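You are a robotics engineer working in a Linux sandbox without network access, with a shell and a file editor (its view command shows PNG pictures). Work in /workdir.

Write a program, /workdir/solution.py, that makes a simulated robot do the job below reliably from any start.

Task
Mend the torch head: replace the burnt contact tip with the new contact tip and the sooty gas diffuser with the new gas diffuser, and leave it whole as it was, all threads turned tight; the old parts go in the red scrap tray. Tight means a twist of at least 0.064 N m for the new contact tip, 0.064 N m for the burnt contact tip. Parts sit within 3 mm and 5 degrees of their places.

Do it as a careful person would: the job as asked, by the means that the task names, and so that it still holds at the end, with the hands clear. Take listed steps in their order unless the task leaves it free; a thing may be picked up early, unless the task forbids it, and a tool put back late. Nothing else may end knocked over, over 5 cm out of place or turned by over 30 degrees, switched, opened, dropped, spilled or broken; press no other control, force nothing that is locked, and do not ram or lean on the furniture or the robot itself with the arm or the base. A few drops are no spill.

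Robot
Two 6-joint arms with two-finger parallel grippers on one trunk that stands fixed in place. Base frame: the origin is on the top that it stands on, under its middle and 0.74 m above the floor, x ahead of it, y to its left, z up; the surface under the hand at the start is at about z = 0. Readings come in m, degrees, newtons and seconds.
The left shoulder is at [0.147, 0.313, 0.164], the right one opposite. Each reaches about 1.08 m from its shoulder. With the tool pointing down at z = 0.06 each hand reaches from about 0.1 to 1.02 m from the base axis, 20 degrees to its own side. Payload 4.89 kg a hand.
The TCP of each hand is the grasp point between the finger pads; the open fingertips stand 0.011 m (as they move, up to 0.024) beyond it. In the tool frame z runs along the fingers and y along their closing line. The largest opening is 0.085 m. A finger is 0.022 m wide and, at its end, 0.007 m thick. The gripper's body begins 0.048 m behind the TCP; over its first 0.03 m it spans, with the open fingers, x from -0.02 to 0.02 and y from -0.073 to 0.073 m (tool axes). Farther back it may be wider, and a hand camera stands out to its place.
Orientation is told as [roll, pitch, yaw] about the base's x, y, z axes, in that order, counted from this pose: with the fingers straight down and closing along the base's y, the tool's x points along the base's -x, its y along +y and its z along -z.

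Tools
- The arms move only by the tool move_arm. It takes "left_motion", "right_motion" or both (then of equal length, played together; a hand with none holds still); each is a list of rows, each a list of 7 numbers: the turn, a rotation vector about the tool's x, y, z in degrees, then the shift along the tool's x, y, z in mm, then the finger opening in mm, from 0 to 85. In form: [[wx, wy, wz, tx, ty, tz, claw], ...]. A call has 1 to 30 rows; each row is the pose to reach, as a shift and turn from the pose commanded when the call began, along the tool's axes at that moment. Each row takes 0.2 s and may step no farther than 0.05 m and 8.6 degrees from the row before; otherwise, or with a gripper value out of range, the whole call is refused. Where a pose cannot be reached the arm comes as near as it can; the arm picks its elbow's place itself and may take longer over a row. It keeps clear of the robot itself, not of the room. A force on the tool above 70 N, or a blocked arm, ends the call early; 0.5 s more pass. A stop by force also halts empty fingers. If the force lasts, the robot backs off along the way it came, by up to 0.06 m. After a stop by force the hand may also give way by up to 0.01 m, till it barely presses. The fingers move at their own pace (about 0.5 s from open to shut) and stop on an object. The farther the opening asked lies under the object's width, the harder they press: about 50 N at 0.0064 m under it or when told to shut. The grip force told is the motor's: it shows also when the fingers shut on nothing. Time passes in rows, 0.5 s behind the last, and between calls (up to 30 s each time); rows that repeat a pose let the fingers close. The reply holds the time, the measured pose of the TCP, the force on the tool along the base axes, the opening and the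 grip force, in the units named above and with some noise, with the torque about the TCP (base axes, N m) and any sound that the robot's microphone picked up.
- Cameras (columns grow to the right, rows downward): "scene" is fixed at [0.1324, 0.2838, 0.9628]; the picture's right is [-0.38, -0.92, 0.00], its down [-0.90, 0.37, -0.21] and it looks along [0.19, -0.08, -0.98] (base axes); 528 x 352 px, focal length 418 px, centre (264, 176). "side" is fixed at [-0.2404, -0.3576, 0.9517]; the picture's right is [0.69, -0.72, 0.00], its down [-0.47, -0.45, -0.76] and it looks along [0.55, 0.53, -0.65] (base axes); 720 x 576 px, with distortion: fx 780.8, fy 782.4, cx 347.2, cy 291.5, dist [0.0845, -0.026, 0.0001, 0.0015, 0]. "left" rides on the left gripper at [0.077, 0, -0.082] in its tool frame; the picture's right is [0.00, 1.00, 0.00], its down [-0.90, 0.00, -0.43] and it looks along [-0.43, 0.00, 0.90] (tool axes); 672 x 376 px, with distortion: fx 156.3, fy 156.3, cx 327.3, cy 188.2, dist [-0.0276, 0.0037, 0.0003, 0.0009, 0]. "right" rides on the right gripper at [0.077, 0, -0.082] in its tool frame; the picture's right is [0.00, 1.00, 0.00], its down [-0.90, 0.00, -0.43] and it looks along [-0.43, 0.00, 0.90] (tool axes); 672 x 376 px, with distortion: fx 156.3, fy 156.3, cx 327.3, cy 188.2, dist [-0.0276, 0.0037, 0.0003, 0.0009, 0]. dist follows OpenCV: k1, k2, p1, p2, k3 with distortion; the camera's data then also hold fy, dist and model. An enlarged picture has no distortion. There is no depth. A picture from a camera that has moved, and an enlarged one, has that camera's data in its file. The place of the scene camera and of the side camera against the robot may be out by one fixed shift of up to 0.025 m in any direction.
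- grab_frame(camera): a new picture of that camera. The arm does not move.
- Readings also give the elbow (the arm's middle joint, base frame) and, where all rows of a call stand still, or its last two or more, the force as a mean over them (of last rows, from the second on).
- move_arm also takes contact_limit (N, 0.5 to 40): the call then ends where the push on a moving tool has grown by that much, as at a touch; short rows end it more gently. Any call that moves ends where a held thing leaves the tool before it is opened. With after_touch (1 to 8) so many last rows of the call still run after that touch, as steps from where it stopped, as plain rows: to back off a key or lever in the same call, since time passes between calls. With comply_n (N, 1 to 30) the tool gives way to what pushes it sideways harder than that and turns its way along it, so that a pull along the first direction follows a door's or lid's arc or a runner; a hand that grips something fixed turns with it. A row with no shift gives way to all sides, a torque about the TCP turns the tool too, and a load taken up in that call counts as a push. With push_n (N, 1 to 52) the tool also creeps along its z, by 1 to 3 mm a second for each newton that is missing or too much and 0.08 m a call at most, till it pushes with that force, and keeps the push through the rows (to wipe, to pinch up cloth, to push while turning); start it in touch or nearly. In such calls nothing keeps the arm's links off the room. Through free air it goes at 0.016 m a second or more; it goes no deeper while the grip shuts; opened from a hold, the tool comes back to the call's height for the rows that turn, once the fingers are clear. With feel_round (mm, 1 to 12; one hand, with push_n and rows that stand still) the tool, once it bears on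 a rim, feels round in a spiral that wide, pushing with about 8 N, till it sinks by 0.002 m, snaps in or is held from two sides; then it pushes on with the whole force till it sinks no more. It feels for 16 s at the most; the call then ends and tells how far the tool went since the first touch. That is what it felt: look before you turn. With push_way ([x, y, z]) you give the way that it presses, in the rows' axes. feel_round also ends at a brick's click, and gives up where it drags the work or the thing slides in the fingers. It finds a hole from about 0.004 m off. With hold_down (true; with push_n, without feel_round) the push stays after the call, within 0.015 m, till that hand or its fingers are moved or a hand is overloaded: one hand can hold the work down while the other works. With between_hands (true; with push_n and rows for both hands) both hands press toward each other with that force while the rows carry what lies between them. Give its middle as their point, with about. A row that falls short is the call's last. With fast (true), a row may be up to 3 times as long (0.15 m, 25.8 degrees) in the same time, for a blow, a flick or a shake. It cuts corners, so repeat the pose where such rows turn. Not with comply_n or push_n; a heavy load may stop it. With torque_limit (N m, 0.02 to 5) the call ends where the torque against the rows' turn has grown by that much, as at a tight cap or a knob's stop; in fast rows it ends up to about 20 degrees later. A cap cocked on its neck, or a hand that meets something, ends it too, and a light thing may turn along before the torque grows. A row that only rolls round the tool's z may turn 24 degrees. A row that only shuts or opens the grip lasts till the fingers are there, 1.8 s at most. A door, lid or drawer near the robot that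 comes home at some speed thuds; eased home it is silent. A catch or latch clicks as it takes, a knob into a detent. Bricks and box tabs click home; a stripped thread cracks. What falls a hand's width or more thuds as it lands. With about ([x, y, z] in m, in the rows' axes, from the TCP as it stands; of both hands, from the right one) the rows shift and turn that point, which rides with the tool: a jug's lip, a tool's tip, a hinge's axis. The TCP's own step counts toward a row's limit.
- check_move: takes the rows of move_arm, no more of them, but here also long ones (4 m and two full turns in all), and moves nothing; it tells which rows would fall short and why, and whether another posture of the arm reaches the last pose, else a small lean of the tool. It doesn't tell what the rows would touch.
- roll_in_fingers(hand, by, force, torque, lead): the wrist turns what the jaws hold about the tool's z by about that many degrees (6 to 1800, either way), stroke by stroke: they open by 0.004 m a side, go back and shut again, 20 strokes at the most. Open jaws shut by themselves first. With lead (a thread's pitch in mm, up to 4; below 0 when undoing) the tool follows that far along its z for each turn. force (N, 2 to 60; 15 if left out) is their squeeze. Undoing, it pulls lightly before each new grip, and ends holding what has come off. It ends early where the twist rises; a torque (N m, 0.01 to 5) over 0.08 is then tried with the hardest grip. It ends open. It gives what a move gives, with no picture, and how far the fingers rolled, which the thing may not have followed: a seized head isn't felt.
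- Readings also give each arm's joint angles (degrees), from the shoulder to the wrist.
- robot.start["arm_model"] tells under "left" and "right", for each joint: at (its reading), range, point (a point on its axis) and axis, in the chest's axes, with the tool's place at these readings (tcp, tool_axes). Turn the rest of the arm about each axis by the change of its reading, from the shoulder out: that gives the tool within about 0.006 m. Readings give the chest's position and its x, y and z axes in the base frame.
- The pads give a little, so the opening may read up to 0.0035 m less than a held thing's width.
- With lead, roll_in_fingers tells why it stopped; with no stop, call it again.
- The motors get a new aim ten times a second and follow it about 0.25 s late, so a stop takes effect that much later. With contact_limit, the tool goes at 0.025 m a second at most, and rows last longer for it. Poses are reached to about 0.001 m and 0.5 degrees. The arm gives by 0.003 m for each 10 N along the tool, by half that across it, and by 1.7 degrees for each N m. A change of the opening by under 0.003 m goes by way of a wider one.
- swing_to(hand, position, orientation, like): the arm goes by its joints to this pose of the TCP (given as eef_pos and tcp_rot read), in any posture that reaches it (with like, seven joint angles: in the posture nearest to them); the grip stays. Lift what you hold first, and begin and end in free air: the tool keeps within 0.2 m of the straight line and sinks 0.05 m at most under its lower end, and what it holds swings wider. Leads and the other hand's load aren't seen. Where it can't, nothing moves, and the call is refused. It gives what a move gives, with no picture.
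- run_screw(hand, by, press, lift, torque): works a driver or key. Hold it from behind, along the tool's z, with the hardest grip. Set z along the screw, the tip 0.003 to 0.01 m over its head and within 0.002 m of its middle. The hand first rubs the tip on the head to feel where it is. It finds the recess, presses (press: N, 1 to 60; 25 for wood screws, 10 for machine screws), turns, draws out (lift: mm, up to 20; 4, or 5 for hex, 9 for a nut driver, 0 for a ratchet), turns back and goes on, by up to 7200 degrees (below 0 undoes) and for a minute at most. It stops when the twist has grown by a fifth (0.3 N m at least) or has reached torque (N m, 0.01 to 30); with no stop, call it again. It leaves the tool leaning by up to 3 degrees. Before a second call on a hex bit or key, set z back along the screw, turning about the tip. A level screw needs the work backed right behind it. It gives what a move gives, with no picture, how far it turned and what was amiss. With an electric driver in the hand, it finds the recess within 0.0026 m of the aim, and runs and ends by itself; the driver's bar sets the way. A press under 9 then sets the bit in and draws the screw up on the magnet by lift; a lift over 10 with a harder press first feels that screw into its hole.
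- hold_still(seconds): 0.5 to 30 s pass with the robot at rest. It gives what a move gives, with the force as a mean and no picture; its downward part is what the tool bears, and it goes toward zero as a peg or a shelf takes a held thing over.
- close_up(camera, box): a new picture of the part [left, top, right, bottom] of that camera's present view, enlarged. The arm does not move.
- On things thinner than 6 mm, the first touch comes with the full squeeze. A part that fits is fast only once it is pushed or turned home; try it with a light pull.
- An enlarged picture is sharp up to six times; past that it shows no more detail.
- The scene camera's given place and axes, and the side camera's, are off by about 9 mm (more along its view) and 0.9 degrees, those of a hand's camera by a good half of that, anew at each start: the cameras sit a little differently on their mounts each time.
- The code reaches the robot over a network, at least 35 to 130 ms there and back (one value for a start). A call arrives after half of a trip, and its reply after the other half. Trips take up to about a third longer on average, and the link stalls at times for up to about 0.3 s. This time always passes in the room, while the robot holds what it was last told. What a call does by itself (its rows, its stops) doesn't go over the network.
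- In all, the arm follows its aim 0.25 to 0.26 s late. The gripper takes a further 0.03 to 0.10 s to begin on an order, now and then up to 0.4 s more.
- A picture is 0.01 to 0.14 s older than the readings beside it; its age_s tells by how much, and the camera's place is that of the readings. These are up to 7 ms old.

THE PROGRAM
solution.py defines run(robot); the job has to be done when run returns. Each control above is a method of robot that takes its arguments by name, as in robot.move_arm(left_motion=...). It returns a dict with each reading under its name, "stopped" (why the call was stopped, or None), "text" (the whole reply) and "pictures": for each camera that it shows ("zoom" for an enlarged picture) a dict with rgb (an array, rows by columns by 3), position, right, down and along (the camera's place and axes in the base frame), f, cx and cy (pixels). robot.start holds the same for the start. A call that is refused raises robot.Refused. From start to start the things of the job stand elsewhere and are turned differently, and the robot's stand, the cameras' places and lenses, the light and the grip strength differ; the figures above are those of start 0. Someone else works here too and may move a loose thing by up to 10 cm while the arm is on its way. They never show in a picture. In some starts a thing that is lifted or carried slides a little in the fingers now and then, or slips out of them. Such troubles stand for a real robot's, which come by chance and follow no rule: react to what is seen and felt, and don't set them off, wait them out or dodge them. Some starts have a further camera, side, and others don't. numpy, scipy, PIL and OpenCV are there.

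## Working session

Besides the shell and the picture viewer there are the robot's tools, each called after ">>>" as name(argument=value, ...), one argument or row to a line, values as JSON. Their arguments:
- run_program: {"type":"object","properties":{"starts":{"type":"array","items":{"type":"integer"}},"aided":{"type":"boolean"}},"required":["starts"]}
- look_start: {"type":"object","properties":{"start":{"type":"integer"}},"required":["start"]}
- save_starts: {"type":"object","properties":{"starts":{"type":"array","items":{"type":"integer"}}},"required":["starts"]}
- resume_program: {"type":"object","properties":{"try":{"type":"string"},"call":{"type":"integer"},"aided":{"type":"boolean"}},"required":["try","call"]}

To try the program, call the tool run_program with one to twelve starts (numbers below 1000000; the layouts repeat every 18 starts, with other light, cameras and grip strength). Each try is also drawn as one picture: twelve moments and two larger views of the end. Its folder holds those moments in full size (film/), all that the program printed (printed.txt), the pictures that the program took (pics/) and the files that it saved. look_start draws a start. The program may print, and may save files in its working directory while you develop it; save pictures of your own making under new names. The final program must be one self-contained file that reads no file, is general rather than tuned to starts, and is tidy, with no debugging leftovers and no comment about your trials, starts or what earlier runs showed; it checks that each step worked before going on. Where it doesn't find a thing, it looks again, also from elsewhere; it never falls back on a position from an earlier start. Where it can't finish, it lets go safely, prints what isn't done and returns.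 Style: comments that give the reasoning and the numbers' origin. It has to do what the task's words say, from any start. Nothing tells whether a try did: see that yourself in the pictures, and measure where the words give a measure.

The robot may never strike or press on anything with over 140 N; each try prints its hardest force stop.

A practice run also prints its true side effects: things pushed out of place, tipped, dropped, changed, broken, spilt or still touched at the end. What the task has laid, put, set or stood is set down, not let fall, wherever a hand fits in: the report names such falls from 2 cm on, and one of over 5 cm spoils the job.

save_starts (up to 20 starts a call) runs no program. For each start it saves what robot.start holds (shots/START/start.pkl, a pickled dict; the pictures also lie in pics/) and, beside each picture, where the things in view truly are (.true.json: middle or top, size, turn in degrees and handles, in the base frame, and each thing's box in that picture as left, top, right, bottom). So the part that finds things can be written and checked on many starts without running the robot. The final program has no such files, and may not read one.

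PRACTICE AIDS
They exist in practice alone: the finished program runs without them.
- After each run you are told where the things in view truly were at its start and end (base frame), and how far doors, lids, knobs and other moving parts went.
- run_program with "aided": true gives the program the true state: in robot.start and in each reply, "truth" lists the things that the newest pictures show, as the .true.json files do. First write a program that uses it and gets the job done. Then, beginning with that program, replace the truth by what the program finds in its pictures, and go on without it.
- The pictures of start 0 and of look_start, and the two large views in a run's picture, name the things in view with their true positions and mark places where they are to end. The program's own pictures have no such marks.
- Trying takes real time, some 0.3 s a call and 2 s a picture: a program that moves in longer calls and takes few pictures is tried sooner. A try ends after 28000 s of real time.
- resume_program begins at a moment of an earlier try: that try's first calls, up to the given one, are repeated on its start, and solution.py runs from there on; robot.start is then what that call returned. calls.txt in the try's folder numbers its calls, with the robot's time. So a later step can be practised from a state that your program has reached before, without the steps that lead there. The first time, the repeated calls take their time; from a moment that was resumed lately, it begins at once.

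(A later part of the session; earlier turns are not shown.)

>>> run_program(
  starts=[108,109,110,111,112,113,114,115,116,117,118,119],
  aided=true,
)

```text
start 108: the program ran to its end; ended at 588 s after 332 calls; force stops 0; side effects: none; picture: runs/030_start108/film.png
truly, at the start (base frame, m): new gas diffuser middle [0.444, 0.336, 0.014], turned 4.0 degrees; new contact tip middle [0.338, 0.11, 0.02], turned 30.0 degrees; shroud nozzle middle [0.385, 0.195, 0.143], turned -90.0 degrees; burnt contact tip middle [0.385, 0.195, 0.157], turned -90.0 degrees; red scrap tray top [0.333, 0.404, 0.004], turned -107.0 degrees; wooden tip block middle [0.261, 0.062, 0.007], turned -53.0 degrees; torch leaflet middle [0.61, 0.214, 0.133], turned -90.0 degrees
truly, at the end (base frame, m): new gas diffuser middle [0.385, 0.195, 0.141], turned 4.0 degrees; new contact tip middle [0.385, 0.195, 0.157], turned 129.0 degrees; shroud nozzle middle [0.385, 0.195, 0.143], turned -135.0 degrees; burnt contact tip middle [0.313, 0.384, 0.024], turned 165.0 degrees; sooty gas diffuser middle [0.333, 0.404, 0.018], turned -100.0 degrees; red scrap tray top [0.333, 0.404, 0.004], turned -107.0 degrees; wooden tip block middle [0.261, 0.062, 0.007], turned -53.0 degrees; torch leaflet middle [0.61, 0.214, 0.133], turned -90.0 degrees
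the new tip is tight at 0.11 N m
done: the torch head is mended and the old parts are in the tray
sim 588 s, real 1017 s, 35 pictures

start 109: the program ran to its end; ended at 612 s after 347 calls; force stops 0; side effects: none; picture: runs/030_start109/film.png
truly, at the start (base frame, m): new gas diffuser middle [0.336, 0.036, 0.014], turned -19.0 degrees; new contact tip middle [0.417, -0.074, 0.02], turned 97.0 degrees; shroud nozzle middle [0.385, 0.145, 0.143], turned -90.0 degrees; red scrap tray top [0.42, 0.296, 0.004], turned -92.0 degrees; torch leaflet middle [0.608, 0.18, 0.133], turned -85.0 degrees
truly, at the end (base frame, m): new gas diffuser middle [0.385, 0.144, 0.141], turned -64.0 degrees; new contact tip middle [0.385, 0.145, 0.157], turned -94.0 degrees; shroud nozzle middle [0.385, 0.145, 0.143], turned -46.0 degrees; burnt contact tip middle [0.418, 0.271, 0.024], turned 14.0 degrees; sooty gas diffuser middle [0.419, 0.296, 0.018], turned -90.0 degrees; red scrap tray top [0.42, 0.296, 0.004], turned -92.0 degrees; torch leaflet middle [0.608, 0.18, 0.133], turned -85.0 degrees; wooden tip block middle [0.239, -0.017, 0.007], turned -99.0 degrees; red scrap tray middle [0.42, 0.296, 0.011], turned -92.0 degrees
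the new tip is tight at 0.13 N m
done: the torch head is mended and the old parts are in the tray
sim 612 s, real 1134 s, 40 pictures

start 110: the program ran to its end; ended at 758 s after 429 calls; force stops 0; side effects: none; picture: runs/030_start110/film.png
truly, at the start (base frame, m): new gas diffuser middle [0.278, 0.035, 0.014], turned -47.0 degrees; new contact tip middle [0.429, -0.124, 0.02], turned 174.0 degrees; shroud nozzle middle [0.385, 0.095, 0.143], turned -90.0 degrees; burnt contact tip middle [0.385, 0.095, 0.157], turned -90.0 degrees; red scrap tray top [0.378, 0.247, 0.004], turned -70.0 degrees; torch leaflet middle [0.599, 0.004, 0.133], turned -85.0 degrees; wooden tip block middle [0.344, -0.002, 0.007], turned -100.0 degrees; red scrap tray middle [0.378, 0.247, 0.011], turned -70.0 degrees
truly, at the end (base frame, m): new gas diffuser middle [0.385, 0.095, 0.141], turned -46.0 degrees; new contact tip middle [0.385, 0.095, 0.157], turned -30.0 degrees; shroud nozzle middle [0.385, 0.095, 0.143], turned -45.0 degrees; burnt contact tip middle [0.357, 0.267, 0.024], turned -75.0 degrees; sooty gas diffuser middle [0.378, 0.247, 0.018], turned -61.0 degrees; red scrap tray top [0.378, 0.247, 0.004], turned -70.0 degrees; wooden tip block middle [0.344, -0.002, 0.007], turned -100.0 degrees; red scrap tray middle [0.378, 0.247, 0.011], turned -70.0 degrees; torch leaflet middle [0.599, 0.004, 0.133], turned -85.0 degrees
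screw the new tip in: the part has slipped out of the fingers
the new tip is tight at 0.13 N m
done: the torch head is mended and the old parts are in the tray
sim 758 s, real 1358 s, 41 pictures

start 111: the program ran to its end; ended at 630 s after 372 calls; force stops 0; side effects: none; picture: runs/030_start111/film.png
truly, at the start (base frame, m): new gas diffuser middle [0.204, 0.088, 0.014], turned 106.0 degrees; new contact tip middle [0.405, -0.071, 0.02], turned -29.0 degrees; shroud nozzle middle [0.385, 0.095, 0.143], turned -90.0 degrees; burnt contact tip middle [0.385, 0.095, 0.157], turned -90.0 degrees; red scrap tray top [0.299, 0.25, 0.004], turned -99.0 degrees
truly, at the end (base frame, m): new gas diffuser middle [0.385, 0.095, 0.141], turned 137.0 degrees; new contact tip middle [0.385, 0.095, 0.157], turned 136.0 degrees; shroud nozzle middle [0.385, 0.095, 0.143], turned -45.0 degrees; burnt contact tip middle [0.29, 0.275, 0.024], turned -165.0 degrees; sooty gas diffuser middle [0.299, 0.249, 0.018], turned -90.0 degrees; red scrap tray top [0.299, 0.25, 0.004], turned -99.0 degrees; torch leaflet middle [0.596, 0.092, 0.133], turned -88.0 degrees; red scrap tray middle [0.299, 0.25, 0.011], turned -99.0 degrees; wooden tip block middle [0.255, -0.068, 0.007], turned -117.0 degrees
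the new tip is tight at 0.14 N m
put the new diffuser on: the fingers shut to 8.8 mm on a part of 20 mm
done: the torch head is mended and the old parts are in the tray
sim 630 s, real 1084 s, 40 pictures

start 112: the program ran to its end; ended at 718 s after 411 calls; force stops 0; side effects: none; picture: runs/030_start112/film.png
truly, at the start (base frame, m): new gas diffuser middle [0.248, 0.129, 0.014], turned 33.0 degrees; new contact tip middle [0.366, 0.194, 0.02], turned 102.0 degrees; shroud nozzle middle [0.335, 0.095, 0.143], turned -90.0 degrees; burnt contact tip middle [0.335, 0.095, 0.157], turned -90.0 degrees; red scrap tray top [0.322, 0.29, 0.004], turned -91.0 degrees; torch leaflet middle [0.536, 0.193, 0.133], turned -88.0 degrees
truly, at the end (base frame, m): new gas diffuser middle [0.335, 0.095, 0.141], turned 16.0 degrees; new contact tip middle [0.335, 0.095, 0.157], turned -157.0 degrees; shroud nozzle middle [0.335, 0.095, 0.143], turned -135.0 degrees; burnt contact tip middle [0.323, 0.315, 0.024], turned -167.0 degrees; sooty gas diffuser middle [0.323, 0.29, 0.018], turned -68.0 degrees; red scrap tray top [0.322, 0.29, 0.004], turned -91.0 degrees; torch leaflet middle [0.536, 0.193, 0.133], turned -88.0 degrees; red scrap tray middle [0.322, 0.29, 0.011], turned -91.0 degrees
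screw the new tip in: the part has slipped out of the fingers
the new tip is tight at 0.11 N m
done: the torch head is mended and the old parts are in the tray
sim 718 s, real 1228 s, 41 pictures

start 113: the program ran to its end; ended at 618 s after 353 calls; force stops 0; side effects: none; picture: runs/030_start113/film.png
truly, at the start (base frame, m): new gas diffuser middle [0.363, 0.21, 0.014], turned -93.0 degrees; new contact tip middle [0.19, 0.22, 0.02], turned -165.0 degrees; shroud nozzle middle [0.335, 0.095, 0.143], turned -90.0 degrees; burnt contact tip middle [0.335, 0.095, 0.157], turned -90.0 degrees; red scrap tray top [0.307, 0.307, 0.004], turned -120.0 degrees; torch leaflet middle [0.548, -0.012, 0.133], turned -99.0 degrees
truly, at the end (base frame, m): new gas diffuser middle [0.335, 0.095, 0.141], turned -47.0 degrees; new contact tip middle [0.335, 0.095, 0.157], turned 106.0 degrees; shroud nozzle middle [0.335, 0.095, 0.143], turned -45.0 degrees; burnt contact tip middle [0.295, 0.285, 0.024], turned 165.0 degrees; sooty gas diffuser middle [0.307, 0.307, 0.018], turned -143.0 degrees; red scrap tray top [0.307, 0.307, 0.004], turned -120.0 degrees; torch leaflet middle [0.548, -0.012, 0.133], turned -99.0 degrees; red scrap tray middle [0.307, 0.307, 0.011], turned -120.0 degrees; wooden tip block middle [0.178, -0.007, 0.007], turned -111.0 degrees
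screw the new tip in: the part has slipped out of the fingers
the new tip is tight at 0.12 N m
done: the torch head is mended and the old parts are in the tray
sim 618 s, real 1076 s, 40 pictures

start 114: the program ran to its end; ended at 615 s after 349 calls; force stops 0; side effects: none; picture: runs/030_start114/film.png
truly, at the start (base frame, m): new gas diffuser middle [0.286, 0.029, 0.014], turned -80.0 degrees; new contact tip middle [0.259, 0.095, 0.02], turned 131.0 degrees; shroud nozzle middle [0.385, 0.095, 0.143], turned -90.0 degrees; burnt contact tip middle [0.385, 0.095, 0.157], turned -90.0 degrees; red scrap tray top [0.352, 0.303, 0.004], turned -96.0 degrees; torch leaflet middle [0.605, 0.092, 0.133], turned -91.0 degrees; red scrap tray middle [0.352, 0.303, 0.011], turned -96.0 degrees; wooden tip block middle [0.445, -0.081, 0.007], turned -56.0 degrees
truly, at the end (base frame, m): new gas diffuser middle [0.385, 0.095, 0.141], turned -99.0 degrees; new contact tip middle [0.385, 0.095, 0.157], turned -49.0 degrees; shroud nozzle middle [0.385, 0.095, 0.143], turned -135.0 degrees; burnt contact tip middle [0.342, 0.329, 0.024], turned 74.0 degrees; sooty gas diffuser middle [0.353, 0.303, 0.018], turned -90.0 degrees; red scrap tray top [0.352, 0.303, 0.004], turned -96.0 degrees; torch leaflet middle [0.605, 0.092, 0.133], turned -91.0 degrees; red scrap tray middle [0.352, 0.303, 0.011], turned -96.0 degrees
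the new tip is tight at 0.11 N m
put the new diffuser on: the fingers shut to 8.3 mm on a part of 20 mm
done: the torch head is mended and the old parts are in the tray
sim 615 s, real 1061 s, 40 pictures

start 115: the program ran to its end; ended at 575 s after 340 calls; force stops 0; side effects: none; picture: runs/030_start115/film.png
truly, at the start (base frame, m): new gas diffuser middle [0.131, -0.019, 0.014], turned 53.0 degrees; new contact tip middle [0.402, -0.143, 0.02], turned 163.0 degrees; shroud nozzle middle [0.385, 0.095, 0.143], turned -90.0 degrees; burnt contact tip middle [0.385, 0.095, 0.157], turned -90.0 degrees; red scrap tray top [0.337, 0.274, 0.004], turned -110.0 degrees; torch leaflet middle [0.62, 0.139, 0.133], turned -89.0 degrees; wooden tip block middle [0.33, -0.087, 0.007], turned -111.0 degrees
truly, at the end (base frame, m): new gas diffuser middle [0.385, 0.095, 0.141], turned 112.0 degrees; new contact tip middle [0.385, 0.095, 0.157], turned -32.0 degrees; shroud nozzle middle [0.385, 0.095, 0.143], turned -45.0 degrees; burnt contact tip middle [0.356, 0.293, 0.024], turned 165.0 degrees; sooty gas diffuser middle [0.337, 0.273, 0.018], turned -120.0 degrees; red scrap tray top [0.337, 0.274, 0.004], turned -110.0 degrees; torch leaflet middle [0.62, 0.139, 0.133], turned -89.0 degrees; red scrap tray middle [0.337, 0.274, 0.011], turned -110.0 degrees; wooden tip block middle [0.33, -0.087, 0.007], turned -111.0 degrees
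the new tip is tight at 0.11 N m
done: the torch head is mended and the old parts are in the tray
sim 575 s, real 995 s, 35 pictures

start 116: the program ran to its end; ended at 632 s after 375 calls; force stops 0; side effects: none; picture: runs/030_start116/film.png
truly, at the start (base frame, m): new gas diffuser middle [0.25, -0.03, 0.014], turned -129.0 degrees; new contact tip middle [0.213, 0.191, 0.02], turned 29.0 degrees; shroud nozzle middle [0.335, 0.145, 0.143], turned -90.0 degrees; burnt contact tip middle [0.335, 0.145, 0.157], turned -90.0 degrees; red scrap tray top [0.317, 0.351, 0.004], turned -80.0 degrees; torch leaflet middle [0.544, 0.14, 0.133], turned -90.0 degrees; wooden tip block middle [0.162, 0.091, 0.007], turned -115.0 degrees; red scrap tray middle [0.317, 0.351, 0.011], turned -80.0 degrees
truly, at the end (base frame, m): new gas diffuser middle [0.335, 0.145, 0.141], turned -117.0 degrees; new contact tip middle [0.335, 0.145, 0.157], turned -160.0 degrees; shroud nozzle middle [0.335, 0.145, 0.143], turned -135.0 degrees; burnt contact tip middle [0.309, 0.326, 0.024], turned 12.0 degrees; sooty gas diffuser middle [0.317, 0.351, 0.018], turned -90.0 degrees; red scrap tray top [0.317, 0.351, 0.004], turned -80.0 degrees; torch leaflet middle [0.544, 0.14, 0.133], turned -90.0 degrees; wooden tip block middle [0.162, 0.091, 0.007], turned -115.0 degrees
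the new tip is tight at 0.11 N m
put the new diffuser on: the fingers shut to 8.7 mm on a part of 20 mm
done: the torch head is mended and the old parts are in the tray
sim 632 s, real 1116 s, 42 pictures

start 117: the program ran to its end; ended at 570 s after 353 calls; force stops 0; side effects: none; picture: runs/030_start117/film.png
truly, at the start (base frame, m): new gas diffuser middle [0.189, 0.115, 0.014], turned -154.0 degrees; new contact tip middle [0.229, 0.121, 0.02], turned 99.0 degrees; shroud nozzle middle [0.335, 0.145, 0.143], turned -90.0 degrees; burnt contact tip middle [0.335, 0.145, 0.157], turned -90.0 degrees; red scrap tray top [0.269, 0.277, 0.004], turned -73.0 degrees; torch leaflet middle [0.57, 0.086, 0.133], turned -89.0 degrees; wooden tip block middle [0.342, -0.031, 0.007], turned -51.0 degrees
truly, at the end (base frame, m): new gas diffuser middle [0.335, 0.145, 0.141], turned -164.0 degrees; new contact tip middle [0.335, 0.145, 0.157], turned -86.0 degrees; shroud nozzle middle [0.335, 0.145, 0.143], turned -135.0 degrees; burnt contact tip middle [0.288, 0.257, 0.024], turned 44.0 degrees; sooty gas diffuser middle [0.269, 0.277, 0.018], turned -60.0 degrees; red scrap tray top [0.269, 0.277, 0.004], turned -73.0 degrees; torch leaflet middle [0.57, 0.086, 0.133], turned -89.0 degrees; wooden tip block middle [0.342, -0.031, 0.007], turned -51.0 degrees; red scrap tray middle [0.269, 0.277, 0.011], turned -73.0 degrees
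the new tip is tight at 0.11 N m
done: the torch head is mended and the old parts are in the tray
sim 570 s, real 1006 s, 36 pictures

start 118: the program ran to its end; ended at 587 s after 352 calls; force stops 0; side effects: none; picture: runs/030_start118/film.png
truly, at the start (base frame, m): new gas diffuser middle [0.278, -0.024, 0.014], turned -149.0 degrees; new contact tip middle [0.356, 0.016, 0.02], turned 109.0 degrees; shroud nozzle middle [0.335, 0.195, 0.143], turned -90.0 degrees; burnt contact tip middle [0.335, 0.195, 0.157], turned -90.0 degrees; red scrap tray top [0.337, 0.407, 0.004], turned -85.0 degrees; wooden tip block middle [0.299, 0.049, 0.007], turned -63.0 degrees; red scrap tray middle [0.337, 0.407, 0.011], turned -85.0 degrees
truly, at the end (base frame, m): new gas diffuser middle [0.335, 0.195, 0.141], turned 165.0 degrees; new contact tip middle [0.335, 0.195, 0.157], turned -61.0 degrees; shroud nozzle middle [0.335, 0.195, 0.143], turned -135.0 degrees; burnt contact tip middle [0.326, 0.382, 0.024], turned -172.0 degrees; sooty gas diffuser middle [0.335, 0.407, 0.018], turned -90.0 degrees; red scrap tray top [0.337, 0.407, 0.004], turned -85.0 degrees; torch leaflet middle [0.549, 0.24, 0.133], turned -98.0 degrees; wooden tip block middle [0.299, 0.049, 0.007], turned -63.0 degrees
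the new tip is tight at 0.12 N m
done: the torch head is mended and the old parts are in the tray
sim 587 s, real 1074 s, 37 pictures

start 119: the program ran to its end; ended at 620 s after 348 calls; force stops 0; side effects: none; picture: runs/030_start119/film.png
truly, at the start (base frame, m): new gas diffuser middle [0.291, -0.151, 0.014], turned 21.0 degrees; new contact tip middle [0.43, -0.094, 0.02], turned -120.0 degrees; shroud nozzle middle [0.385, 0.095, 0.143], turned -90.0 degrees; burnt contact tip middle [0.385, 0.095, 0.157], turned -90.0 degrees; red scrap tray top [0.331, 0.245, 0.004], turned -112.0 degrees; torch leaflet middle [0.625, 0.139, 0.133], turned -89.0 degrees
truly, at the end (base frame, m): new gas diffuser middle [0.385, 0.095, 0.141], turned 19.0 degrees; new contact tip middle [0.385, 0.095, 0.157], turned 45.0 degrees; shroud nozzle middle [0.385, 0.095, 0.143], turned -135.0 degrees; burnt contact tip middle [0.31, 0.227, 0.024], turned 45.0 degrees; sooty gas diffuser middle [0.331, 0.246, 0.018], turned -120.0 degrees; red scrap tray top [0.331, 0.245, 0.004], turned -112.0 degrees; red scrap tray middle [0.331, 0.245, 0.011], turned -112.0 degrees; torch leaflet middle [0.625, 0.139, 0.133], turned -89.0 degrees; wooden tip block middle [0.228, 0.003, 0.007], turned -61.0 degrees
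the new tip is tight at 0.14 N m
done: the torch head is mended and the old parts are in the tray
sim 620 s, real 1052 s, 35 pictures
```

```bash
cd /workdir && wc -l dev/src/*.py && cat dev/build.py
```

```text
  252 dev/src/a_head.py
  397 dev/src/b_vision.py
  335 dev/src/c_bench.py
  158 dev/src/d_arm.py
  501 dev/src/e_job.py
 1643 total
import sys,glob
src=''.join(open(f).read() for f in sorted(glob.glob('/workdir/dev/src/*.py')))
open('/workdir/dev/sol.py','w').write(src)
if len(sys.argv)>1:
    out=src
    if sys.argv[1]!='clean':
        for f in sys.argv[1:]: out+='\n\n'+open('/workdir/dev/'+f).read()
    open('/workdir/solution.py','w').write(out)
print(len(src.split('\n')),'lines')
```

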